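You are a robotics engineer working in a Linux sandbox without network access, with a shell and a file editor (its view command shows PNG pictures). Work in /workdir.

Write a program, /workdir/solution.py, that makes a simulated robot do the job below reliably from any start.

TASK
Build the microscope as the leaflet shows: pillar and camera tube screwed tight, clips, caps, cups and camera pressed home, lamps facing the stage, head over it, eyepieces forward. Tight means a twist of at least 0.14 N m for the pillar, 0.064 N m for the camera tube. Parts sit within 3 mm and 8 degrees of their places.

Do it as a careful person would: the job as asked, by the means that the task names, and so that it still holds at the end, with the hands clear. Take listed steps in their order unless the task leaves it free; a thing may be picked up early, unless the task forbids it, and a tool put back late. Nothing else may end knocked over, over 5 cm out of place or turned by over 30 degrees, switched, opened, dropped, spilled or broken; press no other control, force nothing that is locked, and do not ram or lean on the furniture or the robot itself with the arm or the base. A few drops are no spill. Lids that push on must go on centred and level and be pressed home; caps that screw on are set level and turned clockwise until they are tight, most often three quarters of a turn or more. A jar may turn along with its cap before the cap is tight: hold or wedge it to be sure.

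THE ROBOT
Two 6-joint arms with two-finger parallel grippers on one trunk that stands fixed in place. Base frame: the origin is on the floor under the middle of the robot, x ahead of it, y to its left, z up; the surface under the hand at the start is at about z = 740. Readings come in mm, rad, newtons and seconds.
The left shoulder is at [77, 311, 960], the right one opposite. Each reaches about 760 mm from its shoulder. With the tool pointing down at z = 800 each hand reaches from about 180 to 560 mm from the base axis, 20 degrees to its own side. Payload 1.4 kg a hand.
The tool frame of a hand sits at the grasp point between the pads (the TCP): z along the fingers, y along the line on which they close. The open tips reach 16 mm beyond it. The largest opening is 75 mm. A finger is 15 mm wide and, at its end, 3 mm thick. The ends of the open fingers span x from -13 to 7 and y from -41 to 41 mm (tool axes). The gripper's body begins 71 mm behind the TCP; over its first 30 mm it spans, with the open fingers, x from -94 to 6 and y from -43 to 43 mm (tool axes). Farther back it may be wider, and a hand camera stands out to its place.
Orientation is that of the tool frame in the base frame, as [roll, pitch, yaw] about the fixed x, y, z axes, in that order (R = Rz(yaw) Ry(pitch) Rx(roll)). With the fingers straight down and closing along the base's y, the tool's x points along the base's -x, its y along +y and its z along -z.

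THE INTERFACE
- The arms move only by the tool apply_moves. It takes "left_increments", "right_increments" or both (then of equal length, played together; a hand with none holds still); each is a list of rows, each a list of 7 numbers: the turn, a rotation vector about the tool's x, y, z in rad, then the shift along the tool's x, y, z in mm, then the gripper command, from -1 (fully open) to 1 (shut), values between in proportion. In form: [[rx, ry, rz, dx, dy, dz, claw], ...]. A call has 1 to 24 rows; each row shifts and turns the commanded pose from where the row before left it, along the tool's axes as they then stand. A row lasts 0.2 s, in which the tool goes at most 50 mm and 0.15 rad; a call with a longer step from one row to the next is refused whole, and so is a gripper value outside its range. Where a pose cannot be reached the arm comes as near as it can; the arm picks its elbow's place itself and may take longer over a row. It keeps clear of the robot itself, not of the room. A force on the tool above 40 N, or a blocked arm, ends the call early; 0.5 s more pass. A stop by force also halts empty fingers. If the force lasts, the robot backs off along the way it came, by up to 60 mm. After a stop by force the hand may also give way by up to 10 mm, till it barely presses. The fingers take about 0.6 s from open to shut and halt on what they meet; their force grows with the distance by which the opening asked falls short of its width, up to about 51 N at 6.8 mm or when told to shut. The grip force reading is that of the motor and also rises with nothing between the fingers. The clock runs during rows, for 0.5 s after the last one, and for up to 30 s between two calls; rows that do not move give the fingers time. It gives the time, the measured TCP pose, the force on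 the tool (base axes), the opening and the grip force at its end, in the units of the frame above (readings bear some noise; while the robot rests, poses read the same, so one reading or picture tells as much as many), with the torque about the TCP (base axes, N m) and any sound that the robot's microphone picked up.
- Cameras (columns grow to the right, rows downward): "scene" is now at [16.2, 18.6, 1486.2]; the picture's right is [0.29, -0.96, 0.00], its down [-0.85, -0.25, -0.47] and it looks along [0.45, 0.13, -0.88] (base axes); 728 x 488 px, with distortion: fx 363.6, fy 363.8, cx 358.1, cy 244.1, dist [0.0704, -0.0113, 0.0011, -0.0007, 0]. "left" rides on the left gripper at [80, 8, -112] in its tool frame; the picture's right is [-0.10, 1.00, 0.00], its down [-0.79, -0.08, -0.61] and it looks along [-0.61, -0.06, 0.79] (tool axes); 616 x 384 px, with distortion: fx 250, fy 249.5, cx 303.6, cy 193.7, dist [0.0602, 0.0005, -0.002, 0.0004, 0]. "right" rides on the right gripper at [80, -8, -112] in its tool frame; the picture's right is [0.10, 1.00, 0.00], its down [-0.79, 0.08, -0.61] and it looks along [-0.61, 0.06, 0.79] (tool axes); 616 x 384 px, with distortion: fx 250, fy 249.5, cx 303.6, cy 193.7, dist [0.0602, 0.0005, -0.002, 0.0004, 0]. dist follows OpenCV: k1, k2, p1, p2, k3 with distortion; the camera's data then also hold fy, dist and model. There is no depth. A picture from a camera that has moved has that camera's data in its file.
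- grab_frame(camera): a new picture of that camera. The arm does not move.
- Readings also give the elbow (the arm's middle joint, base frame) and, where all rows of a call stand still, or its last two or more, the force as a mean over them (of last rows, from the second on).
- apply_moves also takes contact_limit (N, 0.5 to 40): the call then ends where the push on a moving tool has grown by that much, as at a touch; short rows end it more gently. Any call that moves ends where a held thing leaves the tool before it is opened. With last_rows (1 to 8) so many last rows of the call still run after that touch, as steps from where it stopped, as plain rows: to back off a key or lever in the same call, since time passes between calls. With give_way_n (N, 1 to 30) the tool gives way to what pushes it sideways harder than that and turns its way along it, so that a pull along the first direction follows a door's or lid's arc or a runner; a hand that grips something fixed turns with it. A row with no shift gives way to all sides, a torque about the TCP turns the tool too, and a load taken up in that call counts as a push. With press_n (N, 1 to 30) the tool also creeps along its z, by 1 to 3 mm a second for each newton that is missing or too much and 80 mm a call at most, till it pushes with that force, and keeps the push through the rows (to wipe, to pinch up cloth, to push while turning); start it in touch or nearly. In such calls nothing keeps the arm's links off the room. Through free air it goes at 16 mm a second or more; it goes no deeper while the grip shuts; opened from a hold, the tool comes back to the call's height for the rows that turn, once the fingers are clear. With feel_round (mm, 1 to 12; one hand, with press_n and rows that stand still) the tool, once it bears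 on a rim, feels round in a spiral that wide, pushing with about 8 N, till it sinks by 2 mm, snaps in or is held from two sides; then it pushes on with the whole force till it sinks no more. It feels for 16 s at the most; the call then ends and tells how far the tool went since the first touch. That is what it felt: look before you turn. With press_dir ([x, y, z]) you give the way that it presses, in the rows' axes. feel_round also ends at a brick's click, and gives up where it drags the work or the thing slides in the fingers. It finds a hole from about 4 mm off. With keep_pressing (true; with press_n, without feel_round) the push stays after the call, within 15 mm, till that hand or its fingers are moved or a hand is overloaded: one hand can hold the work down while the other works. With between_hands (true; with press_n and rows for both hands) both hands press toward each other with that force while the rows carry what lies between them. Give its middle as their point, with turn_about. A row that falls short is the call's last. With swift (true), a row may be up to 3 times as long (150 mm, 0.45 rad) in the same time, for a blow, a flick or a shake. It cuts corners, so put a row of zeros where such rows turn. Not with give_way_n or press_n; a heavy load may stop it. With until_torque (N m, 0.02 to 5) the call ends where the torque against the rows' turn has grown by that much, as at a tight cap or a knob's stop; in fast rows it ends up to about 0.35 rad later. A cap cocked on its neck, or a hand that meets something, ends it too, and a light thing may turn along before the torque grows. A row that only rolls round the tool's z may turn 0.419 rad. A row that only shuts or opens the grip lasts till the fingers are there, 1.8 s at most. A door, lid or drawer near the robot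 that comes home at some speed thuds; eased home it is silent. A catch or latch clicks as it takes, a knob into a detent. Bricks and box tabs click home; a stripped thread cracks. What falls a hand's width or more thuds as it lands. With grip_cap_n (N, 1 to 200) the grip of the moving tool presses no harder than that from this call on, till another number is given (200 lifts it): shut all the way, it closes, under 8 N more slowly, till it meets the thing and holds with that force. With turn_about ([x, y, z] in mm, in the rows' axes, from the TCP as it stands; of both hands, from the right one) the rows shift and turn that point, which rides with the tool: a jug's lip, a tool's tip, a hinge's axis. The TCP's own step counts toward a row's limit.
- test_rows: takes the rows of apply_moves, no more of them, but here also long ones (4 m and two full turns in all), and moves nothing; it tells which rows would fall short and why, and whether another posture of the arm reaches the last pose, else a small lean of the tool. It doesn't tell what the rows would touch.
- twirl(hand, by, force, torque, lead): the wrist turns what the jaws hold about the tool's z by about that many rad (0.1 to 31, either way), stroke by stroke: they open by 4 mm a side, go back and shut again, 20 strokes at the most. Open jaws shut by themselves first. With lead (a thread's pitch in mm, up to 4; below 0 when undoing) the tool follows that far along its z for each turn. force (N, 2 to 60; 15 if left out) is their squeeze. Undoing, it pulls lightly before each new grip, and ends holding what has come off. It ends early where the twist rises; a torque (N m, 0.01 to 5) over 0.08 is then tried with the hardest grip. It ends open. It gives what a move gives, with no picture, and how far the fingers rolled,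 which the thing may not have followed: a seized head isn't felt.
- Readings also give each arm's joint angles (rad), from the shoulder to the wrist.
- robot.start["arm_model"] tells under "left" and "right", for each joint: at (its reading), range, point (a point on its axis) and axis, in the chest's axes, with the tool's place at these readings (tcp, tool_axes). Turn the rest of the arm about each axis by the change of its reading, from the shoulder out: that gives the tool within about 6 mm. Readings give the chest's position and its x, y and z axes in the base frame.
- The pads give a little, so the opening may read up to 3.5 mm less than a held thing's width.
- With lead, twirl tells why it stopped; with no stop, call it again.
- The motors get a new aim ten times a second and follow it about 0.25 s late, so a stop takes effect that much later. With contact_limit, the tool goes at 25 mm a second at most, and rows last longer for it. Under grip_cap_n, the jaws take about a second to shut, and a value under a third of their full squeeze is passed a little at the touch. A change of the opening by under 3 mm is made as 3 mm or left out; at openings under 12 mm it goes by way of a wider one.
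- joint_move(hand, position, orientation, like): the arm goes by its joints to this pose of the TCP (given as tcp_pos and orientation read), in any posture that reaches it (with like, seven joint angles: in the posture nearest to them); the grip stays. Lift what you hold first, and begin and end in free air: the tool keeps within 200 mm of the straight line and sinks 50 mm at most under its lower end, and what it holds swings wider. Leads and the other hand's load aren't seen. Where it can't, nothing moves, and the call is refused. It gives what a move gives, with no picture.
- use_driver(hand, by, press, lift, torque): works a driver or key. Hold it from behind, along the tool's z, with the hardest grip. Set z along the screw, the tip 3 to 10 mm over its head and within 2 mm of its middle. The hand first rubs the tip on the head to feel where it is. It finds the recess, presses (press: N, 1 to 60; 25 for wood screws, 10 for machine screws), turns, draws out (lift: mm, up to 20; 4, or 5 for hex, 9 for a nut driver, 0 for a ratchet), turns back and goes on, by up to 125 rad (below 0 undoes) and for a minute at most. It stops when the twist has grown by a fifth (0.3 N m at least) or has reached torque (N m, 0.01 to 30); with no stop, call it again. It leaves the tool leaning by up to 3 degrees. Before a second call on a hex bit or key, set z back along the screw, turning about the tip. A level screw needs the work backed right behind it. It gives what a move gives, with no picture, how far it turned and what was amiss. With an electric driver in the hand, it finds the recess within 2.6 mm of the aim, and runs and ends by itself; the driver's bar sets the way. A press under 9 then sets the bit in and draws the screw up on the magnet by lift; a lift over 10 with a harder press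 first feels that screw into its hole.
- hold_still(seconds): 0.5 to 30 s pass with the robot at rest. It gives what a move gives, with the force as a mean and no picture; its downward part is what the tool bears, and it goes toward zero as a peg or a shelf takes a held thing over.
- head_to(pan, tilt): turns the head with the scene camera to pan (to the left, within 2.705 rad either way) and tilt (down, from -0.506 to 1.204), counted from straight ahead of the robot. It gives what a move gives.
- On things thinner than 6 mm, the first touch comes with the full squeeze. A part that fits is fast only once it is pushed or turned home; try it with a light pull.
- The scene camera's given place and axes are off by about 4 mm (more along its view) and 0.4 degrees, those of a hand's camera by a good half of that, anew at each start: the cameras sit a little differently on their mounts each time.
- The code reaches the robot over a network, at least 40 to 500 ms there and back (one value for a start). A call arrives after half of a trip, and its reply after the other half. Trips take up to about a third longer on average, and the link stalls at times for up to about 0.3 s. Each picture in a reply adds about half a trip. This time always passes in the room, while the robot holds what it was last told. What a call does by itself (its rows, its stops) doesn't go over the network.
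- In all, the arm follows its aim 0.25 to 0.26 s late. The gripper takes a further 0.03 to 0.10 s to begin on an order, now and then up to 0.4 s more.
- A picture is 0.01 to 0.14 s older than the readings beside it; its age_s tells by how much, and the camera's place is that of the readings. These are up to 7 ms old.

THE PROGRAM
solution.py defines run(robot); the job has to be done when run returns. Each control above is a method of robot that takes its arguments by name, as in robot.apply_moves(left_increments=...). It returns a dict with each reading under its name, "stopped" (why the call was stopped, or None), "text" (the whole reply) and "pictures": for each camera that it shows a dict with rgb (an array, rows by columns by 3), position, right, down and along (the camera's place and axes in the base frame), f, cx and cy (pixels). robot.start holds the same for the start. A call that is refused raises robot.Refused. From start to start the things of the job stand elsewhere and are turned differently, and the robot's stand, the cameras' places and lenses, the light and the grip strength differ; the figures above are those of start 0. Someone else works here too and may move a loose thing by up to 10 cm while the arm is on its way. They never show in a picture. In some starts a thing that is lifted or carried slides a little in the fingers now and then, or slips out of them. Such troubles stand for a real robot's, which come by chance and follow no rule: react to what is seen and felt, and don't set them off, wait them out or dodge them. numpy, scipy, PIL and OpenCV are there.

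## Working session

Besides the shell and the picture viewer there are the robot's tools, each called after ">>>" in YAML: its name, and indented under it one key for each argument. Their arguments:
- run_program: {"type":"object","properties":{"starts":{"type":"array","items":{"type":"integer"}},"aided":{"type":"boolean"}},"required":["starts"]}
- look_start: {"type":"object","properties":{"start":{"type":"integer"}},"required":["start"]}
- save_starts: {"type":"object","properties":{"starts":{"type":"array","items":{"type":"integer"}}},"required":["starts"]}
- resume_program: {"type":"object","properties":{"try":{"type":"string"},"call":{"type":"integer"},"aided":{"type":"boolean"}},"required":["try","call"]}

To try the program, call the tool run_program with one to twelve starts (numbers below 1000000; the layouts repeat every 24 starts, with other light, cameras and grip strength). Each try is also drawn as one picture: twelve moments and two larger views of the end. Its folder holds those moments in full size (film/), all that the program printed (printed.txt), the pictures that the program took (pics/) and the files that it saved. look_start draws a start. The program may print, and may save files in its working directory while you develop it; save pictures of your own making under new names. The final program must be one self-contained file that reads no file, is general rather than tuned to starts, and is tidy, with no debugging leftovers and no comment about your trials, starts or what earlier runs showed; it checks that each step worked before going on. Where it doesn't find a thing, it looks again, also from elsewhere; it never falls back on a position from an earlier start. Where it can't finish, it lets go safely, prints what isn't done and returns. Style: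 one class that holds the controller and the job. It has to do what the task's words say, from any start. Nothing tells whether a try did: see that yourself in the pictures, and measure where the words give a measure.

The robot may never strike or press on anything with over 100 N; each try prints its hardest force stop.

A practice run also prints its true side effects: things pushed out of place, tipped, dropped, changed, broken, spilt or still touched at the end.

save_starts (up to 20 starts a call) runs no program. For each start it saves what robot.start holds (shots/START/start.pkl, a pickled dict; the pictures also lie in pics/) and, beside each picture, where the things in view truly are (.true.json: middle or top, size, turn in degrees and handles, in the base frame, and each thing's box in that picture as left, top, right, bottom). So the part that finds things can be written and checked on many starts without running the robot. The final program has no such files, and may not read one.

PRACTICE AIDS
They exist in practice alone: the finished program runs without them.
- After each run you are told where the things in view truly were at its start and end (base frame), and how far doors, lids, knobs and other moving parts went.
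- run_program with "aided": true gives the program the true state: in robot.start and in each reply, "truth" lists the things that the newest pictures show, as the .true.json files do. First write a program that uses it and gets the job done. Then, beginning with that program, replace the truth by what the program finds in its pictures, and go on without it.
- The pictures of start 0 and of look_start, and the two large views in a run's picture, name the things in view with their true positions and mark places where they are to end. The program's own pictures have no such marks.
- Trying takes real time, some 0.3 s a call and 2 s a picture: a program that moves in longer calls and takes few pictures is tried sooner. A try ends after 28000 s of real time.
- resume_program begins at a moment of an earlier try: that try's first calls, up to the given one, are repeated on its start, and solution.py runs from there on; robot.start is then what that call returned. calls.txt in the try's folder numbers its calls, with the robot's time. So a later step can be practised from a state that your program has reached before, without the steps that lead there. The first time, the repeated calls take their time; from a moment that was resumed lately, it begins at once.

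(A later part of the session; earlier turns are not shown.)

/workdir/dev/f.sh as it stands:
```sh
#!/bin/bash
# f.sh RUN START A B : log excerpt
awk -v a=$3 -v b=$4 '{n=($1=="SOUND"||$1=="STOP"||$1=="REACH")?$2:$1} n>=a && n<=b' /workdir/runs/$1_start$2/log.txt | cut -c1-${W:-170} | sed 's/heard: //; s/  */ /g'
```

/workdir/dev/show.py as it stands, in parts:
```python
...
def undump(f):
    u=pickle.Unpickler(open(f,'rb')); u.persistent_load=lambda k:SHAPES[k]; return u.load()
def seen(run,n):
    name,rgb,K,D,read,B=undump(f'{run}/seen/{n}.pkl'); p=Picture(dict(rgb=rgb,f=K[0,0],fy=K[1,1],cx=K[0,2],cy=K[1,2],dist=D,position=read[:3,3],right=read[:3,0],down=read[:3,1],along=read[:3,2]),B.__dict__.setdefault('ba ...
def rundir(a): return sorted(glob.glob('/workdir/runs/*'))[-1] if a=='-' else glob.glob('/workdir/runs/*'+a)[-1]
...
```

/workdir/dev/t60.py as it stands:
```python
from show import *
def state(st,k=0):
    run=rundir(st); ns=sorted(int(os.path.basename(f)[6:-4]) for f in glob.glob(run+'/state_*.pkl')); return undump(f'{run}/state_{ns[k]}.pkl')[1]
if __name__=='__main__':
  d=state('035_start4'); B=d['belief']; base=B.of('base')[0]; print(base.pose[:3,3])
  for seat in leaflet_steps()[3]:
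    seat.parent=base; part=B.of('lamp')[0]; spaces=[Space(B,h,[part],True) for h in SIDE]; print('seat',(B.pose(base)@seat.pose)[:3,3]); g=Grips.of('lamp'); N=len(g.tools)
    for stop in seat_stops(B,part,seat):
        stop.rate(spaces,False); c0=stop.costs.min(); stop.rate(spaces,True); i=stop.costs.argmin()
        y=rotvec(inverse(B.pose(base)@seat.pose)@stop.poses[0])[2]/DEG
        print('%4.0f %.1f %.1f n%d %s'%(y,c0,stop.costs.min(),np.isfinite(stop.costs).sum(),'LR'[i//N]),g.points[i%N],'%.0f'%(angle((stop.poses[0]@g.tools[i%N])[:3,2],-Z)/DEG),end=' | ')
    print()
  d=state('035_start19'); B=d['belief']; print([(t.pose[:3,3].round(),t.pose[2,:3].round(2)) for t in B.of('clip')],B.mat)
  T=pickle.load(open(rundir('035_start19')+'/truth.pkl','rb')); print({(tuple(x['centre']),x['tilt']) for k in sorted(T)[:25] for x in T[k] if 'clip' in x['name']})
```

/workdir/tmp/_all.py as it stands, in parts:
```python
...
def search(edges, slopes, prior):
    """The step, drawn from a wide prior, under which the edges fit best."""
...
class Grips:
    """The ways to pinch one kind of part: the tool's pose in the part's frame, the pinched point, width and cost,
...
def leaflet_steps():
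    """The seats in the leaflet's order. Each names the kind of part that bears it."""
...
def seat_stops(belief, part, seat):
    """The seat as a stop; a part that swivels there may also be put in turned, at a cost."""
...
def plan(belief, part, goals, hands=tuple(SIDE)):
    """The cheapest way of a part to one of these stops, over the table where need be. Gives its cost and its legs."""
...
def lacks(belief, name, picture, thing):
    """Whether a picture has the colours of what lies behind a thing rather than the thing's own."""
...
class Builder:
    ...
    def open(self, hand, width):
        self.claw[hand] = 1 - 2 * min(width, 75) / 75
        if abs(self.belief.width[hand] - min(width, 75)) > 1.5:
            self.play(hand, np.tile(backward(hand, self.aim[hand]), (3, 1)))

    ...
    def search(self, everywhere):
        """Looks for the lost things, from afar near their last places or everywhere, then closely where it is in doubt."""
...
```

```bash
cd /workdir; grep -n '"pillar"\|"arm"\|"sleeve"\|"head"' src/c_parts.py | cut -c1-260; cat dev/harness.py | head -120
```

```text
43:    "pillar": Shape(lathe([(r, z, METAL) for r, z in ((0, 13), (4.3, 13), (4.3, 0), (11, 0), (11, 148.8), (9, 150.8),
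45:    "sleeve": Shape(ring(11.5, 16, 70, BLACK)),
46:    "arm": Shape(
53:    "head": Shape(
78:WEIGHTS = {"head": 0.61, "arm": 0.34, "pillar": 0.185, "sleeve": 0.07, "tube": 0.07, "camera": 0.07, "eyepiece": 0.05, "lamp": 0.045}
import sys,os,glob,json,pickle,time,importlib.util,traceback
os.environ['OMP_NUM_THREADS']=os.environ['OPENBLAS_NUM_THREADS']='1'
import numpy as np, cv2
cv2.setNumThreads(1)
def load():
    src=''.join(open(f).read() for f in sorted(glob.glob('/workdir/src/[a-z]_*.py')))
    open('prog.py','w').write(src); spec=importlib.util.spec_from_file_location('prog',os.path.abspath('prog.py')); m=importlib.util.module_from_spec(spec); sys.modules['prog']=m; spec.loader.exec_module(m); return m
sys.path.insert(0,'/workdir/dev'); P=load(); np.set_printoptions(precision=1,suppress=True,linewidth=220)
class Tap:
    def __init__(s,robot): s.r=robot; s.n=0; s.start=robot.start; s.Refused=robot.Refused; s.sounds=[]; s.truth=None
    def __getattr__(s,k):
        f=getattr(s.r,k)
        def g(**kw):
            s.n+=1; r=f(**kw)
            for l in r['text'].split('\n'):
                if any(w in l.lower() for w in('sound','click','thud','crack','hear')): s.sounds.append(l); LOG.write('   SOUND %d %s %s\n'%(s.n,l,r.get('heard')))
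            if r.get('truth'): s.truth=r['truth']
            if 'reach' in r['text']: LOG.write('   REACH %d %s\n'%(s.n,[l for l in r['text'].split('\n') if 'reach' in l]))
            if r.get('stopped'): LOG.write('   STOP %d %s\n'%(s.n,r['stopped']))
            return r
        return g
LOG=open('log.txt','w',buffering=1); JL=open('joints.txt','w',buffering=1); os.makedirs('seen',exist_ok=True)
def fmt(w):
    if isinstance(w,np.ndarray) and w.shape==(6,): return '[%.1f %.1f %.1f|%.1f %.1f %.1f]'%(*w[:3],*np.degrees(w[3:]))
    if isinstance(w,(float,np.floating)): return '%.2f'%w
    if isinstance(w,(list,tuple)): return '('+' '.join(map(fmt,w))+')'
    return str(w)
SH={id(v):k for k,v in P.SHAPES.items()}
def dump(obj,f):
    p=pickle.Pickler(open(f,'wb')); p.persistent_id=lambda o:SH.get(id(o)) if isinstance(o,P.Shape) else None; p.dump(obj)
def undump(f):
    u=pickle.Unpickler(open(f,'rb')); u.persistent_load=lambda k:P.SHAPES[k]; return u.load()
class Dev(P.Builder):
    def note(s,*w): LOG.write('%d '%s.robot.n+' '.join(map(fmt,w))+s.err+'\n'); s.err=''
    err=''
    def spy(s,hand):
        if not AIDED: return ''
        if not s.robot.truth: s.robot.grab_frame(camera=hand)
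        return [(x['name'][-6:],x['centre'][2],x['yaw']) for x in s.things() if x['name'] in('pillar','camera tube','microscope head','focus arm') and x['centre'][2]>840]
    def spy_on(s,part):
        if s.robot.truth: s.against(part)
        return ''
    def things(s): T=s.robot.truth or []; return T['things'] if isinstance(T,dict) else T
    def look(s,name,*a,**k):
        s.robot.truth=None; n=s.robot.n+1
        try: return super().look(name,*a,**k)
        finally:
            p=s.view.picture
            if a and s.robot.truth: s.against(a[-1] if a[-1].holder is not None or a[0].holder is None else a[0])
            dump((s.view.name,p.rgb,p.lens,p.distortion,p.read,s.belief),'seen/%d.pkl'%n)
            if AIDED: TRUTH[n]=s.things()
    def miss(s,t,T):
        B=s.belief; m=P.apply(B.pose(t),t.shape.middle); c=[x for x in T if NAMES.get(x['name'])==t.kind]
        if not c: return None
        x=min(c,key=lambda x:np.linalg.norm(m-x['centre'])); return m-x['centre'],x
    def against(s,t):
        B=s.belief; T=s.things(); e,b=s.miss(t,T),s.miss(t.seat.parent if t.seat else B.things[1],T)
        if e: s.err=' ~%s t%.0f/%s y%s z%s'%((e[0]-(b[0] if b else 0)).round(1),P.angle(B.pose(t)[:3,2],P.Z)/P.DEG,e[1]['tilt'],e[1]['yaw'],e[1]['centre'][2])
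    def search(s,everywhere):
        s.note('SEARCH',everywhere,[t.kind for t in s.belief.things if t.lost]); n=s.robot.n; lost=[t for t in s.belief.things if t.lost]; super().search(everywhere)
        T=[x for k,v in TRUTH.items() if k>n for x in v]; b=s.miss(s.belief.things[1],T); out=[]
        for t in lost:
            e=None if t.lost else s.miss(t,T)
            if t.lost or (e and np.linalg.norm(e[0]-(b[0] if b else 0))>7): out.append(t.kind+(' LOST' if t.lost else str(e[0].round())))
        import resource; s.note('SEARCHED',out,'MB',resource.getrusage(0).ru_maxrss//1024); s.save('search')
    def play(s,hand,aims,**k):
        try: super().play(hand,aims,**k)
        finally:
            r=s.belief.read[hand]; JL.write('%d %s lag %s fr %s tcp %s w %.1f f %s\n'%(s.robot.n,hand[0],((P.backward(hand,s.aim[hand])-r-s.lead(hand,r))*1e3).round(),(s.friction(hand,r)*1e3).round(),s.belief.pose(hand)[:3,3],s.belief.width[hand],np.array(s.reply[hand+'_wrist_force'])))
        if time.time()>T0+s.limit*60 or os.path.getsize('/workdir/tmp/crashes')>=s.crashes: raise SystemExit
    limit=999; crashes=7
    def recover(s):
        try: super().recover()
        except s.setbacks as e: s.note('TROUBLE in recovery',e); raise
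    def abandon(s,h): s.note('TROUBLE ABANDON',h); super().abandon(h)
    def save(s,tag):
        dump((s.robot.n,{k:v for k,v in s.__dict__.items() if k not in('robot','view','reply','setbacks')}),'state_%d.pkl'%s.robot.n); pickle.dump(TRUTH,open('truth.pkl','wb'))
        s.note('== SAVED',tag,'clock %.0f cpu %.0f real %.0f'%(s.reply['clock'],time.process_time(),time.time()-T0))
    def restore(s,f):
        s.robot.n,d=undump(f); s.__dict__.update(d); s.drift={h:20 for h in P.SIDE}; s.take(s.robot.start)
    def achieve(s,seat):
        if seat.kind in s.skip and seat.part is None: return None
        n=s.robot.n
        try: why=super().achieve(seat)
        except Exception:
            LOG.write('CRASH '+traceback.format_exc()); why='crash'; open('/workdir/tmp/crashes','a').write('x')
            seat.flaw='crash'
            try: s.recover()
            except Exception: LOG.write('CRASH '+traceback.format_exc())
        if s.robot.n>n or why: s.note('== FAILED' if why else '== DONE',seat.kind,why or ''); s.save(seat.kind)
        return why
    def build(s):
        s.survey()
        for step in s.steps:
            for i,seat in enumerate(step):
                bearers=[t for t in s.belief.of(seat.on) if t.seat or seat.on=='base']
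                if not bearers: continue
                seat.parent=bearers[i%len(bearers)]; s.achieve(seat)
                if seat.part is None and seat.kind in('pillar','sleeve','arm','head'): return
            if step[0].kind=='tube': s.achieve(seat.parent.seat)
        s.square_up()
    skip=()
TRUTH={}; T0=time.time(); AIDED=False
NAMES={'microscope base':'base','blue filter':'filter','stage plate':'plate','spot lamp':'lamp','spacer sleeve':'sleeve','focus arm':'arm','microscope head':'head','eyepiece':'eyepiece','stage clip':'clip','pillar':'pillar','pillar cap':'cap','camera tube':'tube','microscope camera':'camera','eye cup':'cup'}
```

```bash
cd /workdir; grep -n "^def lacks" -A26 src/i_finder.py; cd runs; grep -E "confirm (arm|head)" 044_*/log.txt 045_*/log.txt 048_*/log.txt | awk '$4=="None" || $4+0<0.45' | cut -c1-130; cat ../dev/show.py | head -30; cat ../dev/pack.py
```

```text
319:def lacks(belief, name, picture, thing):
320-    """Whether a picture has the colours of what lies behind a thing rather than the thing's own."""
321-    scene, camera, index = belief.scene(), belief.camera(name, picture)[0], belief.things.index(thing)
322-    inside = apply(inverse(camera) @ scene[index][1], Stencil.of(thing.kind)[0].points[:100])
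323-    pixels, (_, material, owner) = picture.project(inside), cast(scene, camera, unit(inside))
324-    behind = cast(scene[:index] + scene[index + 1:], camera, unit(inside))[1]
325-    seen = (owner == index) & picture.contains(pixels, 3) & (inside[:, 2] > 20) & (behind < HAND) & (behind != material)
326-    if seen.sum() < 30:
327-        return False
328-    tint = tints(picture.sample(pixels[None, seen])[0], belief.greens[name])
329-    own, other = (likeness(tint, *TINTS[which[seen]].swapaxes(0, 1)) for which in (material, behind))
330-    return np.mean(other > own + 8) > 0.6
331-
332-
333-def darkness(belief, name, picture, clip, socket):
334-    """How many times darker than the deck round it a picture shows the socket at this pose, were a clip not there.
335-    It is 0 where other things hide the socket."""
336-    scene, camera = belief.scene(), belief.camera(name, picture)[0]
337-    del scene[belief.things.index(clip)]
338-    spots = apply(inverse(camera) @ socket, np.vstack([radius * spin(2, YAWS[::6]) @ X for radius in (1, 2.2, 7.5)]))
339-    pixels = picture.project(spots)
340-    seen = (cast(scene, camera, unit(spots))[0] > np.linalg.norm(spots, axis=1) - 3) & picture.contains(pixels, 3) & (spots[:, 2] > 20)
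341-    grey = picture.sample(pixels[None]).mean(-1).ravel()
342-    return np.quantile(grey[60:], 0.15) / (np.quantile(grey[:60], 0.8) + 5) if seen.mean() > 0.95 else 0.0
343-
344-
345-POST, YAWS = Shape(rod((0, 0, 0), (0, 0, 14.2), 5.8, METAL)), np.arange(-90, 90) * 2 * DEG
044_start148/log.txt:1144 confirm arm 0.24 [ 0.1 -0.1  1. ] tilt 0.76 yaw 12.55
044_start148/log.txt:1180 confirm arm 0.36 [0.  0.1 0.7] tilt 0.20 yaw -0.19
044_start148/log.txt:1199 confirm arm 0.33 [-0.1  0.2  0.7] tilt 0.39 yaw -0.02
044_start148/log.txt:1217 confirm arm 0.24 [-0.2  0.2  0.6] tilt 0.40 yaw -0.22
044_start148/log.txt:1234 confirm arm 0.35 [-0.   0.3  0.6] tilt 0.44 yaw 0.02
044_start148/log.txt:1251 confirm arm 0.39 [-0.   0.4  0.6] tilt 0.75 yaw 0.25
044_start148/log.txt:1271 confirm arm 0.38 [-0.   0.3  0.7] tilt 0.63 yaw -0.19
044_start148/log.txt:1292 confirm arm 0.43 [-0.1  0.3  0.7] tilt 0.03 yaw -4.60
044_start165/log.txt:1407 confirm arm 0.32 [-0.5  0.2  0.5] tilt 1.02 yaw 66.88
044_start165/log.txt:2105 confirm head 0.40 [ 0.  0. -0.] tilt 0.00 yaw -0.02
048_start196/log.txt:1485 confirm arm 0.30 [0. 0. 0.] tilt 0.00 yaw 88.22
048_start196/log.txt:1488 confirm arm 0.25 [0. 0. 0.] tilt 0.00 yaw 88.22
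048_start196/log.txt:1490 confirm arm 0.13 [0. 0. 0.] tilt 0.00 yaw 88.22
048_start200/log.txt:1141 confirm arm 0.39 [-0.6  0.1  0.5] tilt 0.42 yaw 70.00
048_start207/log.txt:1000 confirm arm 0.36 [-0.4 -0.1  0.3] tilt 0.30 yaw 67.91
048_start210/log.txt:1021 confirm arm 0.40 [-0.4 -0.   0.6] tilt 0.14 yaw 66.41
048_start213/log.txt:1011 confirm arm 0.39 [-0.1 -0.1  0.7] tilt 0.31 yaw 67.53
048_start214/log.txt:975 confirm arm 0.39 [-0.1  0.1  0.6] tilt 0.64 yaw -0.22
"show.py RUN call[:kind] ... -> tmp/m.png (crops round the kind, or whole)"
import sys,os,glob,pickle,importlib.util
from lib import *
import lib; sys.modules['prog']=lib
def undump(f):
    u=pickle.Unpickler(open(f,'rb')); u.persistent_load=lambda k:SHAPES[k]; return u.load()
def seen(run,n):
    name,rgb,K,D,read,B=undump(f'{run}/seen/{n}.pkl'); p=Picture(dict(rgb=rgb,f=K[0,0],fy=K[1,1],cx=K[0,2],cy=K[1,2],dist=D,position=read[:3,3],right=read[:3,0],down=read[:3,1],along=read[:3,2]),B.__dict__.setdefault('balances',{}).get(name,np.ones(3,np.float32))); return name,p,B
def rundir(a): return sorted(glob.glob('/workdir/runs/*'))[-1] if a=='-' else glob.glob('/workdir/runs/*'+a)[-1]
if __name__=='__main__':
    run=rundir(sys.argv[1]); ims=[]; S=int(os.environ.get('S',330))
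    for a in sys.argv[2:]:
        n,_,k=a.partition(':'); name,p,B=seen(run,n); C=B.camera(name,p)[0]; sc=B.scene(); raw=k.endswith('!'); k=k.rstrip('!'); z=1
        if '*' in k: k,z=k.split('*'); z=float(z)
        if k:
            ts=[t for t in B.things if t.kind==k]; c=apply(B.pose(name),np.zeros(3)) if name in SIDE else C[:3,3]; t=min(ts,key=lambda t:np.linalg.norm(B.pose(t)[:3,3]-c))
            m=apply(inverse(C)@B.pose(t),t.shape.middle); u=p.project(m); r=z*(t.shape.radius+14)*p.lens[0,0]/m[2]; box=(u[0]-r,u[1]-r,u[0]+r,u[1]+r)
            im=overlay(p,C,sc,[] if raw else range(len(B.things)),zoom=S/2/r,box=box,flip=name!='scene')
        else: im=overlay(p,C,sc,[] if raw else range(len(B.things)),zoom=1,flip=name!='scene')
        cv2.putText(im,n,(3,14),0,0.5,(0,255,255),1); ims.append(im)
    mont(ims,'/workdir/tmp/m.png',min(len(ims),int(os.environ.get('C',4))))
"pack.py LIMIT [hook file] -> /workdir/solution.py: program + logging harness in one file"
import glob,sys,re
src=''.join(open(f).read() for f in sorted(glob.glob('/workdir/src/[a-z]_*.py'))); h=open('/workdir/dev/harness.py').read()
a,b=h.index('def load():'),h.index('np.set_printoptions')
h=h[:a]+'import types\nSRC=%r\nP=types.ModuleType("prog"); sys.modules["prog"]=P; open("prog.py","w").write(SRC); exec(compile(SRC,"prog.py","exec"),P.__dict__)\n'%src+h[b:]
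h=h.replace(" or os.path.getsize('/workdir/tmp/crashes')>=s.crashes",'').replace("; open('/workdir/tmp/crashes','a').write('x')",'')
h+='\n'+(open(sys.argv[2]).read() if len(sys.argv)>2 else 'def job(b): b.work()\n')+'''
def run(robot):
    global AIDED
    AIDED='truth' in robot.start; b=Dev(Tap(robot)); b.limit=%s
    try: job(b); b.note('== END')
    except SystemExit: b.note('== TIME UP')
    except Exception: LOG.write('CRASH '+traceback.format_exc())
'''%sys.argv[1]
open('/workdir/solution.py','w').write(h); print(len(h),'/workdir' in h)
```

```bash
cd /workdir/dev; cat > t91.py <<'EOF'
from t60 import *
run=rundir('048_start196')
for n in (1485,1488,1490,1512,1515,1527):
    try: name,p,B=seen(run,n)
    except Exception as e: print(n,e); continue
    a=B.of('arm')[0]; print(n,name,lacks(B,name,p,a),B.mat)
EOF
python t91.py; ./f.sh 048 208 1 99999 | grep -n -B12 -A6 "dragged to" | cut -c1-200 | tail -50
```

```text
1485 right False [[ 291.1  -479.19]
 [ 991.37  494.9 ]]
1488 right False [[ 291.1  -479.19]
 [ 991.37  494.9 ]]
1490 right False [[ 291.1  -479.19]
 [ 991.37  494.9 ]]
1512 left False [[ 291.1  -479.19]
 [ 991.37  494.9 ]]
1515 left False [[ 291.1  -479.19]
 [ 991.37  494.9 ]]
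1527 left False [[ 291.1  -479.19]
 [ 991.37  494.9 ]]
560-1503 review right (0.40)
561-1503 held 0.40 62.50
562-1526 review scene (0.83)
563-1528 review right (0.33)
564-1528 held 0.33 62.50
565-1534 down [0.8 1.2 2.4|0.9 -0.3 0.1]
566-1538 review right (0.52)
567-1538 plan head 5.58 ((left 74.93))
568-1544 review scene (0.76)
569-1545 review left (0.78)
570-1547 review left (0.77)
571-1550 grasp head [-0.2 -0.9 -0.2|0.0 -0.4 0.0] 36.10 36.00
572:1552 dragged to [-13.8 9.3 -10.8|2.3 2.6 -1.0] [-69. -1.5 0. ] 
573- SOUND 1554 thud thud
574-1556 review left (0.15)
575-1556 TROUBLE the head has been moved
576-1559 SEARCH False (head)
577-1569 find head 1.15 0.16 False False
578-1569 find head 0.95 0.16 False False
```

```bash
cd /workdir/runs; grep -E "dragged to" 044_*/log.txt 045_*/log.txt 048_*/log.txt | cut -c1-190; for r in 045_start184 048_start208 048_start200; do echo $r; awk '/== DONE cap/{p=1} /== (DONE|FAILED) head/{p=0} p' $r/log.txt | grep -E "plan|grasp|held|down|TROUBLE|dragged|SOUND|stroke|swivel" | cut -c1-160 | head -40; done; grep -n '"head"' -A12 ../src/g_grips.py | head -60
```

```text
045_start173/log.txt:902 dragged to [-0.7 4.3 1.6|0.0 0.3 1.0] [-13.3  31.1   0. ]  ~[ -1.3 -21.2  -0.5] t0/1 y-140.0 z802.0
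048_start202/log.txt:986 dragged to [-0.7 1.9 -0.4|-0.2 -0.3 0.5] [-6.9 13.2  0. ] 
048_start207/log.txt:1164 dragged to [-1.1 -1.9 -1.0|-0.2 0.1 -0.2] [-86.  51.   0.] 
048_start208/log.txt:1552 dragged to [-13.8 9.3 -10.8|2.3 2.6 -1.0] [-69.   -1.5   0. ] 
048_start211/log.txt:1256 dragged to [0.8 -7.0 -0.6|-0.2 -0.1 -1.5] [  13.4 -119.2    0. ] 
045_start184
1175 plan head 14.27 ((right 63.78) (left 74.92))
1195 grasp head [1.5 1.0 0.2|0.1 -0.8 0.1] 62.60 61.50
1200 held 0.41 62.50
1231 held 0.70 62.50
1238 down [1.0 2.7 1.1|1.1 0.3 0.2]
1242 TROUBLE the head could not be laid down flat
1255 plan head inf ()
1268 grasp eyepiece [-0.2 0.6 0.1|0.3 0.6 0.1] 27.70 29.00
1270 held 0.73 27.70
1274 held 0.64 27.70
1277 down [-3.0 -0.4 -0.8|0.1 0.4 -0.2]
1280 plan head inf ()
1292 grasp camera [0.3 0.1 -0.6|0.2 0.2 0.2] 37.30 38.00
1294 held 0.79 37.30
1299 held 0.74 37.30
1303 down [-1.1 1.1 -0.3|0.2 -0.0 0.2]
1306 plan head inf ()
1318 grasp tube [0.6 0.5 0.2|0.1 -0.1 -0.0] 29.20 30.00
1320 held 0.82 29.20
1325 held 0.77 29.20
1328 down [-1.5 0.0 0.0|-0.1 0.2 0.1]
1331 plan head inf ()
1331 TROUBLE no hand reaches the head and its seat
1377 plan head inf ()
1377 TROUBLE no hand reaches the head and its seat
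1423 plan head inf ()
1423 TROUBLE no hand reaches the head and its seat
1465 plan head inf ()
1465 TROUBLE no hand reaches the head and its seat
1507 plan head inf ()
1507 TROUBLE no hand reaches the head and its seat
1552 plan head inf ()
1552 TROUBLE no hand reaches the head and its seat
1597 plan head inf ()
1597 TROUBLE no hand reaches the head and its seat
048_start208
1464 plan head 14.30 ((right 63.78) (left 74.90))
1498 grasp head [0.4 -1.0 -1.7|0.1 0.3 -0.0] 62.50 61.50
1503 held 0.40 62.50
1528 held 0.33 62.50
1534 down [0.8 1.2 2.4|0.9 -0.3 0.1]
1538 plan head 5.58 ((left 74.93))
1550 grasp head [-0.2 -0.9 -0.2|0.0 -0.4 0.0] 36.10 36.00
1552 dragged to [-13.8 9.3 -10.8|2.3 2.6 -1.0] [-69.   -1.5   0. ] 
   SOUND 1554 heard: thud thud
1556 TROUBLE the head has been moved
1722 TROUBLE the head is not found
1772 TROUBLE the head is not found
1821 TROUBLE the head is not found
1863 TROUBLE the head is not found
1905 TROUBLE the head is not found
1960 TROUBLE the head is not found
2002 TROUBLE the head is not found
048_start200
1260 plan head 5.71 ((right 75.32))
1276 grasp head [0.3 -0.7 -1.4|0.0 0.2 0.3] 55.80 56.00
1281 held 0.39 55.80
1300 held 0.39 55.80
1304 TROUBLE the arm is not seen where it was
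1339 held 0.48 55.80
1344 down [-1.0 -0.6 1.0|0.2 0.6 -0.2]
1347 TROUBLE in recovery the head could not be laid down flat
1360 plan head 4.79 ((right 75.33))
1371 grasp head [0.9 0.6 1.6|-0.3 -0.1 -0.0] 55.80 56.00
1373 held 0.48 55.80
1394 held 0.47 55.80
1418 stroke head left [128.4  -1.3] 0.61 67.93 [ 37.  -38.5  42. ]
1432 grasp head [0.0 0.1 -0.2|-0.0 0.1 -0.2] 36.30 36.00
1433 swivel [78.4 -0.8] [74.7  2.6] 0.32
1434 swivel [78.4 -0.8] [74.5  2.5] -0.11
1435 swivel [78.4 -0.8] [75.5  1.6] -0.02
1436 swivel [78.4 -0.8] [77.3  0.3] 0.00
1440 stroke head left [58.6 -1.2] 1.00 22.69 [ 0. -3. 46.]
1453 grasp head [0.1 -1.3 -1.4|-0.2 0.7 -0.0] 55.80 56.00
1454 swivel [56.9 -1.3] [54.1  0.2] 0.17
1455 swivel [56.9 -1.3] [55.9 -0.3] 0.11
1456 swivel [56.9 -1.3] [56.4 -0.6] 0.06
1457 swivel [56.9 -1.3] [56.4 -0.7] 0.03
1461 stroke head left [ 1.4 -1.3] 1.00 23.43 [ 0. -3. 46.]
1473 grasp head [-0.1 -0.1 -0.2|-0.2 -0.2 0.0] 55.80 56.00
1474 swivel [ 1.4 -1.3] [ 0.4 -0.3] 0.00
1475 swivel [ 1.4 -1.3] [ 0.6 -0.7] -0.04
1476 swivel [ 1.4 -1.3] [ 0.3 -0.5] 0.02
1477 swivel [ 1.4 -1.3] [ 1.1 -1.1] 0.06
4:SWIVELS = {"clip", "lamp", "arm", "head"}
5-STEP = 7.5 * DEG
6-TIP, PAD = [(2.2, 14), (5, 13.7)], [(2, 11), (0, 5), (-4, 0)]
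7-CORNERS = np.array([(7.5, 0, 16.2), (2.2, 0, 16.2), (-7, 0, 16.2)])
8-
9-
10-def around(point, width, cost, depths, count=1, axis=Z):
11-    """Handles across a round piece, in so many directions; the point may be given by its height on the part's axis.
12-
13-    A depth is the x and z of a point of the pads, or the way up of a part that is taken with the fingertips on the table."""
14-    point = np.array(point) if np.ndim(point) else point * Z
15-    return [(point, rot(2 * math.pi * i / count * axis) @ cross(axis, X), width, cost, depths) for i in range(count)]
16-
--
36:    "head": [h for y, z, cost in ((-9, 44, 0), (-3, 46, 0.2), (7, 47, 0.7), (18, 48, 1.5), (4, 37, 0.5)) for h in across((0, y, z), X, 56, cost)]
37-    + around(17, 61.5, 1.5, PAD[:2], 24) + around(-11, 50, 5, PAD[:2], 24)
38-    + [h for x in (-1, 1) for h in across((37 * x, -38.5, 42), Y, 36, 2) + across((37 * x, -40, 43.2), Z, 26.5, 2)
39-       + around([28 * x, -56.4, 82.7] - 12 * TUBE_AXIS, 30, 7, PAD[:2], 12, TUBE_AXIS)],
40-    "tube": around(17, 30, 0, PAD) + around(25, 30, 0.1, PAD[:2]) + around(9, 30, 0.5, PAD[:1]),
41-    "camera": around(22, 38, 0, PAD) + around(29, 38, 0.1, TIP + PAD[:2]),
42-    "eyepiece": around(13, 29, 0, PAD) + around(18, 29, 0.3, TIP),
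43-    "cup": around(8, 32.9, 0, TIP + PAD[:1]) + around(9.5, 32.9, 2, [(2.2, 19)])
44-    + [h for x, z, cost in ((6.5, 17.5, 1), (4.5, 20, 2.5), (2.2, 23, 5.5), (0, 26, 9)) for h in around(8.5, 32.9, cost, [(x, z)])],
45-}
46-TOPS = {"plate": (5, 0), "filter": (3, 12), "clip": (14.2, 0), "cap": (16, 8), "camera": (36, 18), "cup": (13.5, 26)}
47-
48-
--
135:        [Seat("head", "arm", (0, -105.5, 17.5), 33, 7, 3.5, 0.7)],
136:        [Seat("tube", "head", (0, 8, 61), 6.5, 3, 1.2, 0.5, "screw")],
137-        [Seat("camera", "tube", (0, 0, 33.1), 6.2, 3, 1.2, 1, "press")],
138:        [Seat("eyepiece", "head", (x, -56.4, 82.7), 19.5, 5, 1.2, 1.5, None, lean) for x in (-28, 28)],
139-        [Seat("cup", "eyepiece", (0, 0, 23.3), 4.6, 2, 1.2, 2, "press") for _ in range(2)]]
140-
141-
142-def resting(kind, up, place=(0, 0), yaw=0.0):
143-    """The pose of a part that is laid on the table with this direction of its own upward, its middle over a place."""
144-    shape, axes = SHAPES[kind], spin(2, yaw) @ rot(swing(up, Z) if up[2] > -0.999 else math.pi * X)
145-    for _ in range(4):
146-        down, (normals, depths) = -axes[2], shape.hull
147-        with np.errstate(divide="ignore"):
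148-            face = normals[np.where(normals @ down > 0, depths / (normals @ down), np.inf).argmin()]
149-        axes = rot(swing(axes @ face, -Z)) @ axes
150-    return frame([*(place - (axes @ shape.middle)[:2]), TABLE - (shape.cloud @ axes[2]).min()], axes)
```

```bash
cd /workdir/dev; cat > t92.py <<'EOF'
from t60 import *
run=rundir('048_start208'); np.set_printoptions(precision=2,suppress=True,linewidth=200)
def tell(B,part,legs):
    for l in legs:
        T=l.goal@l.grip; print('   ',l.hand,'w',l.width,'pt',l.point,'skew'*(not np.allclose(l.take,l.grip)),'goal at',l.goal[:3,3].round(),'up in part',l.goal[2,:3],'tool z at goal',T[:3,2],'tool y',T[:3,1], 'seated',l.end.seated, 'z in part',l.grip[:3,2])
for n in (1538,):
    name,p,B=seen(run,n); B.failed=[]; part=B.of('head')[0]; seat=leaflet_steps()[8][0]; seat.parent=B.of('arm')[0]
    print(B.mat, part.pose, part.shape.centre, part.shape.middle,part.shape.low,part.shape.high)
    cost,legs=plan(B,part,seat_stops(B,part,seat)); print(cost); tell(B,part,legs)
    g=Grips.of('head'); old=g.costs.copy(); g.costs=old+np.where(g.widths<50,6,0)
    cost,legs=plan(B,part,seat_stops(B,part,seat)); print('firm only',cost); tell(B,part,legs); g.costs=old
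import re
m=re.search(r'^(\d+) == SAVED cap',open(run+'/log.txt').read(),re.M)
B=undump(f'{run}/state_{m.group(1)}.pkl')[1]['belief']; B.failed=[]; part=B.of('head')[0]; seat.parent=B.of('arm')[0]; print(part.pose)
cost,legs=plan(B,part,seat_stops(B,part,seat)); print(cost); tell(B,part,legs)
for extra in (3,6,12):
    g.costs=old+np.where(g.widths<50,extra,0)
    cost,legs=plan(B,part,seat_stops(B,part,seat)); print('firm',extra,cost); tell(B,part,legs); g.costs=old
EOF
python t92.py; S=400 C=3 python show.py 048_start208 1497:head*1.3 1503:head*1.3 1528:head*1.3 1538:head*1.3 1544:head*2 1547:head*1.3
```

```text
[[ 296.02 -436.8 ]
 [1002.15  543.4 ]] [[  0.33  -0.69   0.64 305.18]
 [ -0.09   0.65   0.75  90.51]
 [ -0.94  -0.31   0.16 770.28]
 [  0.     0.     0.     1.  ]] [  0.39 -10.83  27.64] [  0.   -18.55  28.6 ] [-44.12 -69.11 -33.  ] [44.12 32.   90.2 ]
5.58167289462317
    left w 36.0 pt [-37.  -38.5  42. ]  goal at [518.  67. 857.] up in part [-0.    0.01  1.  ] tool z at goal [ 0.08 -0.96 -0.26] tool y [1.   0.08 0.01] seated True z in part [ 0.97 -0.   -0.26]
firm only 17.581672894623168
    left w 36.0 pt [-37.  -38.5  42. ]  goal at [518.  67. 857.] up in part [-0.    0.01  1.  ] tool z at goal [ 0.08 -0.96 -0.26] tool y [1.   0.08 0.01] seated True z in part [ 0.97 -0.   -0.26]
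[[  -0.23    0.68    0.7   746.38]
 [  -0.21    0.66   -0.72 -154.2 ]
 [  -0.95   -0.31   -0.01  776.98]
 [   0.      0.      0.      1.  ]]
14.300422507812183
    right w 61.5 pt [ 0. -0. 17.]  goal at [309.  95. 772.] up in part [-0.95 -0.3   0.11] tool z at goal [ 0.16  0.88 -0.44] tool y [-0.6   0.44  0.67] seated False z in part [0.35 0.61 0.71]
    left w 36.0 pt [-37.  -38.5  42. ]  goal at [517.  67. 857.] up in part [-0.    0.01  1.  ] tool z at goal [ 0.08 -0.96 -0.26] tool y [1.   0.08 0.01] seated True z in part [ 0.97  0.   -0.26]
firm 3 20.300422507812183
    right w 61.5 pt [ 0. -0. 17.]  goal at [309.  95. 772.] up in part [-0.95 -0.3   0.11] tool z at goal [ 0.16  0.88 -0.44] tool y [-0.6   0.44  0.67] seated False z in part [0.35 0.61 0.71]
    left w 36.0 pt [-37.  -38.5  42. ]  goal at [517.  67. 857.] up in part [-0.    0.01  1.  ] tool z at goal [ 0.08 -0.96 -0.26] tool y [1.   0.08 0.01] seated True z in part [ 0.97  0.   -0.26]
firm 6 26.30042250781218
    right w 61.5 pt [ 0. -0. 17.]  goal at [309.  95. 772.] up in part [-0.95 -0.3   0.11] tool z at goal [ 0.16  0.88 -0.44] tool y [-0.6   0.44  0.67] seated False z in part [0.35 0.61 0.71]
    left w 36.0 pt [-37.  -38.5  42. ]  goal at [517.  67. 857.] up in part [-0.    0.01  1.  ] tool z at goal [ 0.08 -0.96 -0.26] tool y [1.   0.08 0.01] seated True z in part [ 0.97  0.   -0.26]
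firm 12 33.66780645105692
    right w 61.5 pt [ 0. -0. 17.]  goal at [309.  95. 772.] up in part [-0.95 -0.3   0.11] tool z at goal [ 0.16  0.88 -0.44] tool y [-0.6   0.44  0.67] seated False z in part [0.35 0.61 0.71]
    left w 50.0 pt [ -0.   0. -11.]  goal at [ 309. -148.  772.] up in part [-0.95 -0.3   0.11] tool z at goal [ 0.19 -0.26 -0.95] tool y [ 0.26 -0.92  0.3 ] seated False z in part [ 1. -0. -0.]
    left w 61.5 pt [ 0. -0. 17.]  goal at [517.  67. 857.] up in part [ 0. -0.  1.] tool z at goal [ 0.79  0.55 -0.25] tool y [ 0.57 -0.82  0.  ] seated True z in part [ 0.84 -0.48 -0.26]
Traceback (most recent call last):
  File "/workdir/dev/show.py", line 13, in <module>
    n,_,k=a.partition(':'); name,p,B=seen(run,n); C=B.camera(name,p)[0]; sc=B.scene(); raw=k.endswith('!'); k=k.rstrip('!'); z=1
                                     ~~~~^^^^^^^
  File "/workdir/dev/show.py", line 8, in seen
    name,rgb,K,D,read,B=undump(f'{run}/seen/{n}.pkl'); p=Picture(dict(rgb=rgb,f=K[0,0],fy=K[1,1],cx=K[0,2],cy=K[1,2],dist=D,position=read[:3,3],right=read[:3,0],down=read[:3,1],along=read[:3,2]),B.__dict__.setdefault('balances',{}).get(name,np.ones(3,np.float32))); return name,p,B
                        ~~~~~~^^^^^^^^^^^^^^^^^^^^^^^
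  File "/workdir/dev/show.py", line 6, in undump
    u=pickle.Unpickler(open(f,'rb')); u.persistent_load=lambda k:SHAPES[k]; return u.load()
                       ~~~~^^^^^^^^
FileNotFoundError: [Errno 2] No such file or directory: '/workdir/runs/048_start208/seen/1497.pkl'
```

```bash
cd /workdir; sed -n 48,100p src/g_grips.py; sed -n 53,66p src/c_parts.py
```

```text
class Grips:
    """The ways to pinch one kind of part: the tool's pose in the part's frame, the pinched point, width and cost,
    and by how much the fingers open beyond that width to come at it."""

    def __init__(self, kind):
        found, shape = [], SHAPES[kind]
        for point, closing, width, cost, depths in HANDLES[kind]:
            for tilt in np.arange(-24, 24) * STEP:
                down = rot(tilt * closing) @ unit(cross(closing, cross(closing, Z if abs(closing[2]) < 0.99 else X)))
                axes = np.column_stack([cross(closing, down), closing, down])
                for x, z in depths if len(depths[0]) == 2 else self.flush(shape, axes, point, depths):
                    found.append((frame(point - axes @ [x, 0, z], axes), point, width, cost + 0.02 * max(z - 5, 0)))
        tools, points, widths, costs = (np.array(column, float) for column in zip(*found))
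        if kind == "clip":
            post = spread(np.linalg.inv(tools), np.outer(np.arange(0.1, 13.2, 0.2), Z))
            bite = 0.2 * ((np.abs(post[..., 0]) < 7.2) & (post[..., 2] < 16.2)).sum(1)
            costs += 0.8 * np.maximum(5.5 - bite, 0) * (widths > 5)
        kept = self.room(shape, tools, widths) > -0.3
        tools, points, widths, costs, spares = tools[kept], points[kept], widths[kept], costs[kept], np.array([7, 10, 14])
        room = np.array([np.minimum(*(self.room(shape, tools @ frame(-back * Z), np.minimum(widths + spare, 75)) for back in (0, 12)))
                         for spare in spares])
        room = np.minimum(np.minimum.accumulate(np.where(room < spares[:, None] / 2 - 0.6, room, 4)), 3.5)
        risk = np.where(room > 0.3, 3 / (np.abs(room) + 0.5) - 0.75, np.inf) + 0.06 * (14 - spares[:, None])
        kept = np.isfinite(risk.min(0))
        self.tools, self.points, self.widths = tools[kept], points[kept], widths[kept]
        self.costs, self.spares = (costs + risk.min(0))[kept], spares[risk.argmin(0)][kept]
        self.weak = ((self.points - self.tools[:, :3, 3]) * self.tools[:, :3, 2]).sum(1) > 17

    @staticmethod
    def room(shape, tools, widths):
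        """The least gap between a shape and the gripper at each of these poses and openings."""
        inside = spread(tools, BALLS[:, :3] + widths[:, None, None] * BALLS[:, 4:] * Y)
        gaps = np.array([shape.distance(points) for points in inside.swapaxes(0, 1)]).T
        return (gaps - BALLS[:, 3] - 4.3 * (BALLS[:, 2] < -60)).min(1)

    @staticmethod
    def flush(shape, axes, point, ups):
        """The points of the pads that take a part so that the fingers end level with its underside."""
        for up in ups:
            if up @ axes[:, 2] < -0.6:
                corner = min(CORNERS, key=lambda corner: up @ axes @ corner + 1e-3 * abs(corner[0] - 2))
                yield (corner + (((point - shape.cloud) @ up).max() - 0.8) * up @ axes)[::2]

    @classmethod
    @functools.cache
    def of(cls, kind):
        return cls(kind)


def about_z(pose, angles):
    return pose @ frames(np.zeros(3), spin(2, angles))

    "head": Shape(
        lathe([(0, -33, BLACK), (20.5, -33, BLACK), (25, -23, BLACK), (25, 0, WHITE), (32, 0, WHITE), (32, 6, WHITE),
               (29.4, 11, BLACK), (29.4, 23, WHITE), (29.4, 27.4, WHITE), (0, 27.4, WHITE)]),
        block((-28, -26, 27.4), (28, 32, 61), WHITE, 3), block((-45, -56.5, 30), (45, -20.5, 56.5), WHITE, 3),
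        lathe([(0, 61, METAL), (10, 61, METAL), (10, 67.5, METAL), (7.2, 67.5, BLACK), (0, 67.5, BLACK)], (0, 8, 0)),
        *(lathe([(r, z, BLACK) for r, z in ((0, -42), (15, -42), (15, 0), (12, 0), (12, -21), (0, -21))],
                (x, -56.4, 82.7), TUBE_AXIS) for x in (-28, 28))),
    "tube": Shape(lathe([(0, 10, BLACK), (10, 10, METAL), (10, 0, METAL), (15, 0, METAL), (15, 13.4, BLACK),
                         (15, 27.1, METAL), (15, 32.1, METAL), (14, 33.1, METAL), (10.2, 33.1, BLACK), (10.2, 39.3, BLACK),
                         (0, 39.3, BLACK)]), spacing=2),
    "camera": Shape(
        block((-19, -19, 6), (19, 19, 36), BLUE, 2.3), ring(10.4, 15, 6, BLACK), rod((0, 0, 35), (0, 0, 36.1), 9, BLACK),
        spacing=2),
    "eyepiece": Shape(lathe([(0, -19.5, METAL), (11.3, -19.5, METAL), (11.3, 0, BLACK), (14.5, 0, BLACK), (14.5, 23.3, BLACK),
```

```bash
cd /workdir/runs; for r in 03[3-9]_* 04*; do [ -f $r/log.txt ] && awk -v r=$r '$2=="grasp" && $3=="head" {w=$NF; if ($0 ~ /~/) {split($0,a,"~"); n=split(a[1],b," "); w=b[n]}; g=$1; next} g && $2=="held" && w+0<51 {print r,g,w; g=0} g && ($2=="swivel"||$2=="dragged"||$2=="held"){g=0}' $r/log.txt; done; ls -d *start16 *start40 *start136 *start160 *start184 2>/dev/null; cd ../dev;  S=400 C=3 python show.py 048_start208 1503:head*1.3 1528:head*1.3 1538:head*1.3 1544:head*3 1545:head*1.3 1547:head*1.3
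```

```text
033_start0 1768 36.00
033_start12 1399 30.00
033_start16 703 50.00
033_start16 806 36.00
033_start4 1265 36.00
035_start10 1373 30.00
035_start15 1353 36.00
035_start19 1041 30.00
035_start19 1093 30.00
035_start19 1228 36.00
035_start5 1062 30.00
035_start5 1121 36.00
036_start16 1051 36.00
036_start16 1196 36.00
038_start136 106 30.00
044_start148 1444 36.00
044_start149 1152 36.00
044_start154 895 30.00
044_start159 1140 36.00
045_start173 922 36.00
012_start16
033_start16
036_start16
037_start136
038_start136
045_start184
```

View /workdir/tmp/m.png

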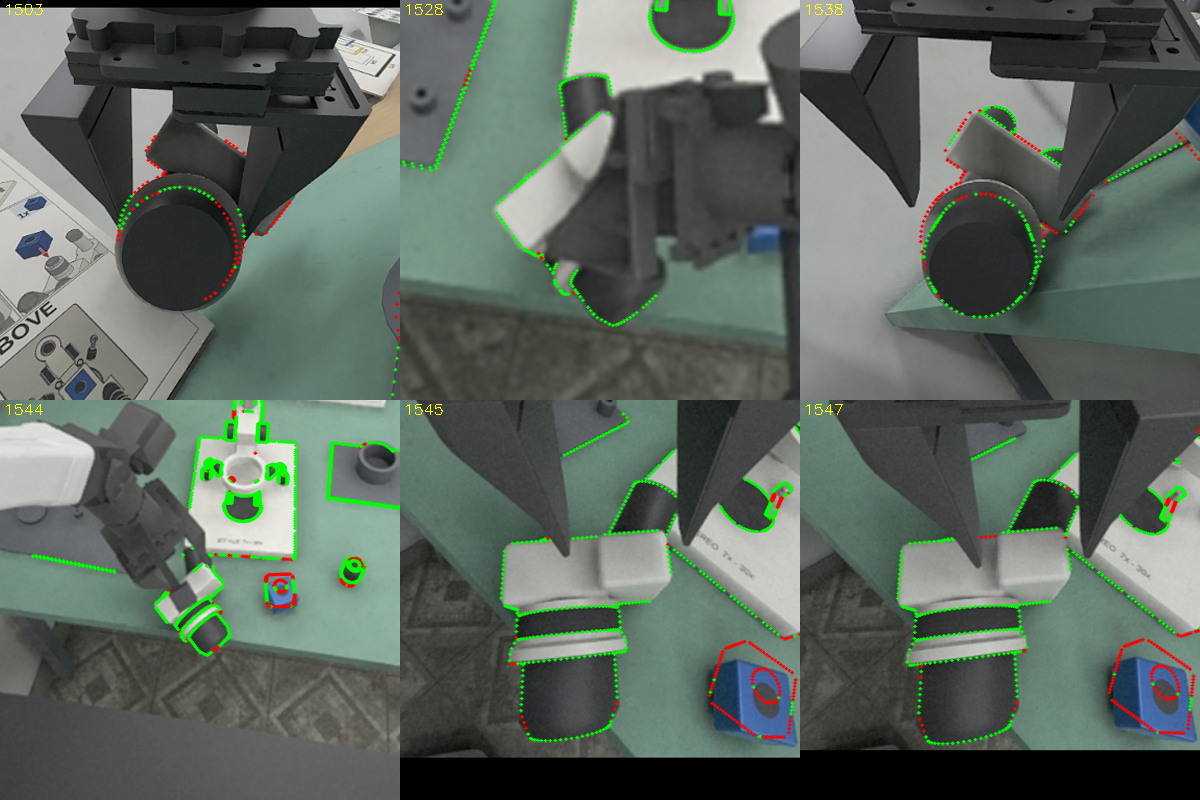

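```bash
cd /workdir/runs; for r in 044_start148 044_start149 044_start159 045_start173 044_start154 036_start16 038_start136; do echo $r; awk '/== DONE cap/{p=1} /== (DONE|FAILED) head/{if(p)print; p=0} p||r=="038_start136"' r=$r $r/log.txt | grep -E "plan|grasp|held|down|TROUBLE|dragged|SOUND|==|MOVED head|lowered" | cut -c1-150 | head -22; done
```

```text
044_start148
1434 == DONE cap 
1434 == SAVED cap clock 3016 cpu 202 real 3480
1434 plan head 7.48 ((right 67.83))
1444 grasp head [0.4 -0.2 -0.5|0.0 0.1 -0.0] 36.10 36.00
1449 held 0.75 36.10
1473 held 0.75 35.80
1491 lowered 2.00 [-5.  -0.8 -0.3] [ 4.9  6.  -1.1]
1510 grasp head [0.5 -0.3 -0.3|0.2 0.1 -0.1] 35.80 36.00
1516 == DONE head 
044_start149
1138 == DONE cap 
1138 == SAVED cap clock 2262 cpu 166 real 2894
1138 plan head 11.14 ((right 75.16))
1152 grasp head [0.7 0.8 -1.3|0.3 0.1 0.2] 35.70 36.00
1157 MOVED head 0.21 0.44 [-0.7 -0.1 -13.7|-17.1 14.4 1.5]
1157 held 0.59 35.70
1176 held 0.26 35.70
1184 MOVED head 0.19 0.48 [0.4 -5.5 -7.9|-11.6 3.8 -1.8] ~[-0.3 -0.2  1.1] t1/1 y-98.0 z862.0
1198 TROUBLE something is in the way of the head
   STOP 1207 stopped (right hand): the held thing left the tool; the commanded pose is now the measured one
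1207 TROUBLE in recovery the right arm stopped: stopped (right hand): the held thing left the tool; the commanded pose is now the measured one
1219 == SAVED search clock 2385 cpu 193 real 3061
1240 TROUBLE the base has been moved
1258 == SAVED search clock 2489 cpu 221 real 3215
1308 == SAVED search clock 2640 cpu 263 real 3397
1349 == SAVED search clock 2749 cpu 291 real 3519
1406 == SAVED search clock 2925 cpu 326 real 3710
1406 TROUBLE the head is not found
1460 == SAVED search clock 3086 cpu 367 real 3863
1460 TROUBLE the head is not found
1501 == SAVED search clock 3194 cpu 412 real 3995
1501 TROUBLE the head is not found
044_start159
1124 == DONE cap 
1124 == SAVED cap clock 2049 cpu 234 real 2779
1124 plan head 8.62 ((right 75.09))
1140 grasp head [-0.6 -0.3 -1.5|-0.1 0.7 -0.2] 35.70 36.00
1145 held 0.55 36.00
1163 held 0.58 35.70
1183 lowered 2.00 [ 1.   0.1 -1.9] [-0.7  1.1 -1.2]
1206 grasp head [0.2 0.9 -1.3|0.2 -0.2 0.0] 55.80 56.00
1234 grasp head [-0.0 1.5 0.6|-0.2 -0.3 0.1] 56.10 56.00
1241 == DONE head 
045_start173
883 == DONE cap 
883 == SAVED cap clock 1953 cpu 126 real 2214
883 plan head 11.00 ((right 75.21))
900 grasp head [1.7 0.7 -0.1|0.4 -0.9 0.4] 36.60 36.00
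902 dragged to [-0.7 4.3 1.6|0.0 0.3 1.0] [-13.3  31.1   0. ]  ~[ -1.3 -21.2  -0.5] t0/1 y-140.0 z802.0
905 plan head 6.35 ((right 75.57))
922 grasp head [0.4 -0.1 -1.2|0.5 0.3 0.7] 35.90 36.00
927 held 0.69 35.90
945 held 0.58 35.90
949 MOVED head 0.47 0.49 [2.4 -0.1 3.4|3.0 1.0 -1.3] ~[-0.2  0.1  0.8] t1/1 y-98.0 z862.0
964 lowered 2.00 [-1.2 -0.7 -1.7] [-2.9 -1.7 -1.1]
984 grasp head [0.2 -0.7 -0.3|0.0 0.1 -0.1] 55.80 56.00
992 == DONE head 
044_start154
884 == DONE cap 
884 == SAVED cap clock 1870 cpu 161 real 2392
884 plan head 17.32 ((right 58.25))
895 grasp head [0.5 -0.8 -0.9|0.3 0.2 0.3] 29.80 30.00
900 held 0.76 29.60
920 MOVED head 0.17 0.68 [-15.6 11.7 -3.7|8.0 13.6 8.8]
920 held 0.76 29.80
939 lowered 2.00 [ 1.2  0.4 -1. ] [-2.1  0.2 -1. ]
962 grasp head [0.9 -0.5 -0.8|-0.1 0.3 -0.1] 55.90 56.00
984 grasp head [1.8 0.1 -0.5|0.3 0.3 0.2] 55.90 56.00
992 == DONE head 
036_start16
1033 == DONE cap 
1033 == SAVED cap clock 2094 cpu 232 real 2432
1033 plan head 19.34 ((right 74.87) (left 59.92))
1051 grasp head [0.4 0.2 -1.8|-0.0 0.0 0.0] 36.00 36.00
1052 TROUBLE the right arm stopped: stopped in row 12 (right hand): the arm was blocked; the commanded pose is now the measured one
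1058 held 0.12 35.80
1064 down [9.5 24.7 55.2|18.1 6.7 -3.8]
1067 TROUBLE in recovery the head has been moved
1081 == SAVED search clock 2199 cpu 242 real 2541
1081 plan head 8.46 ((right 90.42))
1085 TROUBLE the tube has been moved
1097 == SAVED search clock 2242 cpu 246 real 2582
1097 plan head 8.47 ((right 75.35))
1112 TROUBLE something is in the way at the eyepiece
1116 plan head 8.46 ((right 75.35))
1121 MOVED head 0.13 0.38 [7.0 1.0 1.8|-0.5 0.7 -0.3]
1130 MOVED head 0.20 0.39 [-5.8 -1.8 -2.8|-0.3 -0.4 -0.6]
1145 grasp eyepiece [0.0 -0.2 -0.3|0.4 0.4 -0.2] 27.50 29.00
1147 held 0.74 27.50
1151 held 0.79 27.50
1157 down [0.3 0.4 -0.4|-0.1 0.0 0.2]
1160 plan head 8.47 ((right 75.36))
038_start136
83 == SAVED search clock 216 cpu 99 real 508
83 EXP plan 19.24 [-28.  -50.4  72.3] 30.00 1
106 grasp head [0.3 -1.6 -1.1|0.4 0.4 0.4] 29.90 30.00
106 EXP held tcp [ 760.9 -239.5  822.1] lead (0.00 -65.00 -39.00 -67.00 -50.00 71.00) lag (8.00 66.00 40.00 63.00 56.00 -54.00) off [0.2 4.3 0.1|0.7 0
116 EXP down tcp [ 772.7 -235.9  891.6] lead (0.00 -67.00 -41.00 -70.00 -37.00 74.00) lag (5.00 86.00 43.00 -11.00 28.00 -84.00) off [1.1 4.2 0.7|-0.6
118 EXP down tcp [ 773.1 -235.4  893.8] lead (0.00 -67.00 -41.00 -71.00 -35.00 74.00) lag (4.00 94.00 39.00 -3.00 30.00 -90.00) off [0.9 3.1 -3.8|-1.0
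136 == SAVED search clock 348 cpu 114 real 655
136 plan plate 1.68 ((left 37.50))
147 grasp plate [-0.9 0.2 -0.3|-0.1 0.5 0.2] 58.30 60.00
149 held 0.71 58.30
151 held 0.81 58.30
202 == DONE plate 
202 == SAVED plate clock 476 cpu 119 real 805
202 plan clip 11.01 ((left 60.01))
216 grasp clip [-0.4 -0.1 -0.4|-0.4 0.2 -0.2] 9.40 10.80
218 held 0.81 9.40
222 held None 9.40
275 grasp clip [0.4 -0.0 0.6|0.3 0.6 -0.0] 9.50 10.80
   SOUND 285 heard: snap snap
289 == DONE clip 
289 == SAVED clip clock 635 cpu 140 real 1016
289 plan clip 13.58 ((left 60.01))
```

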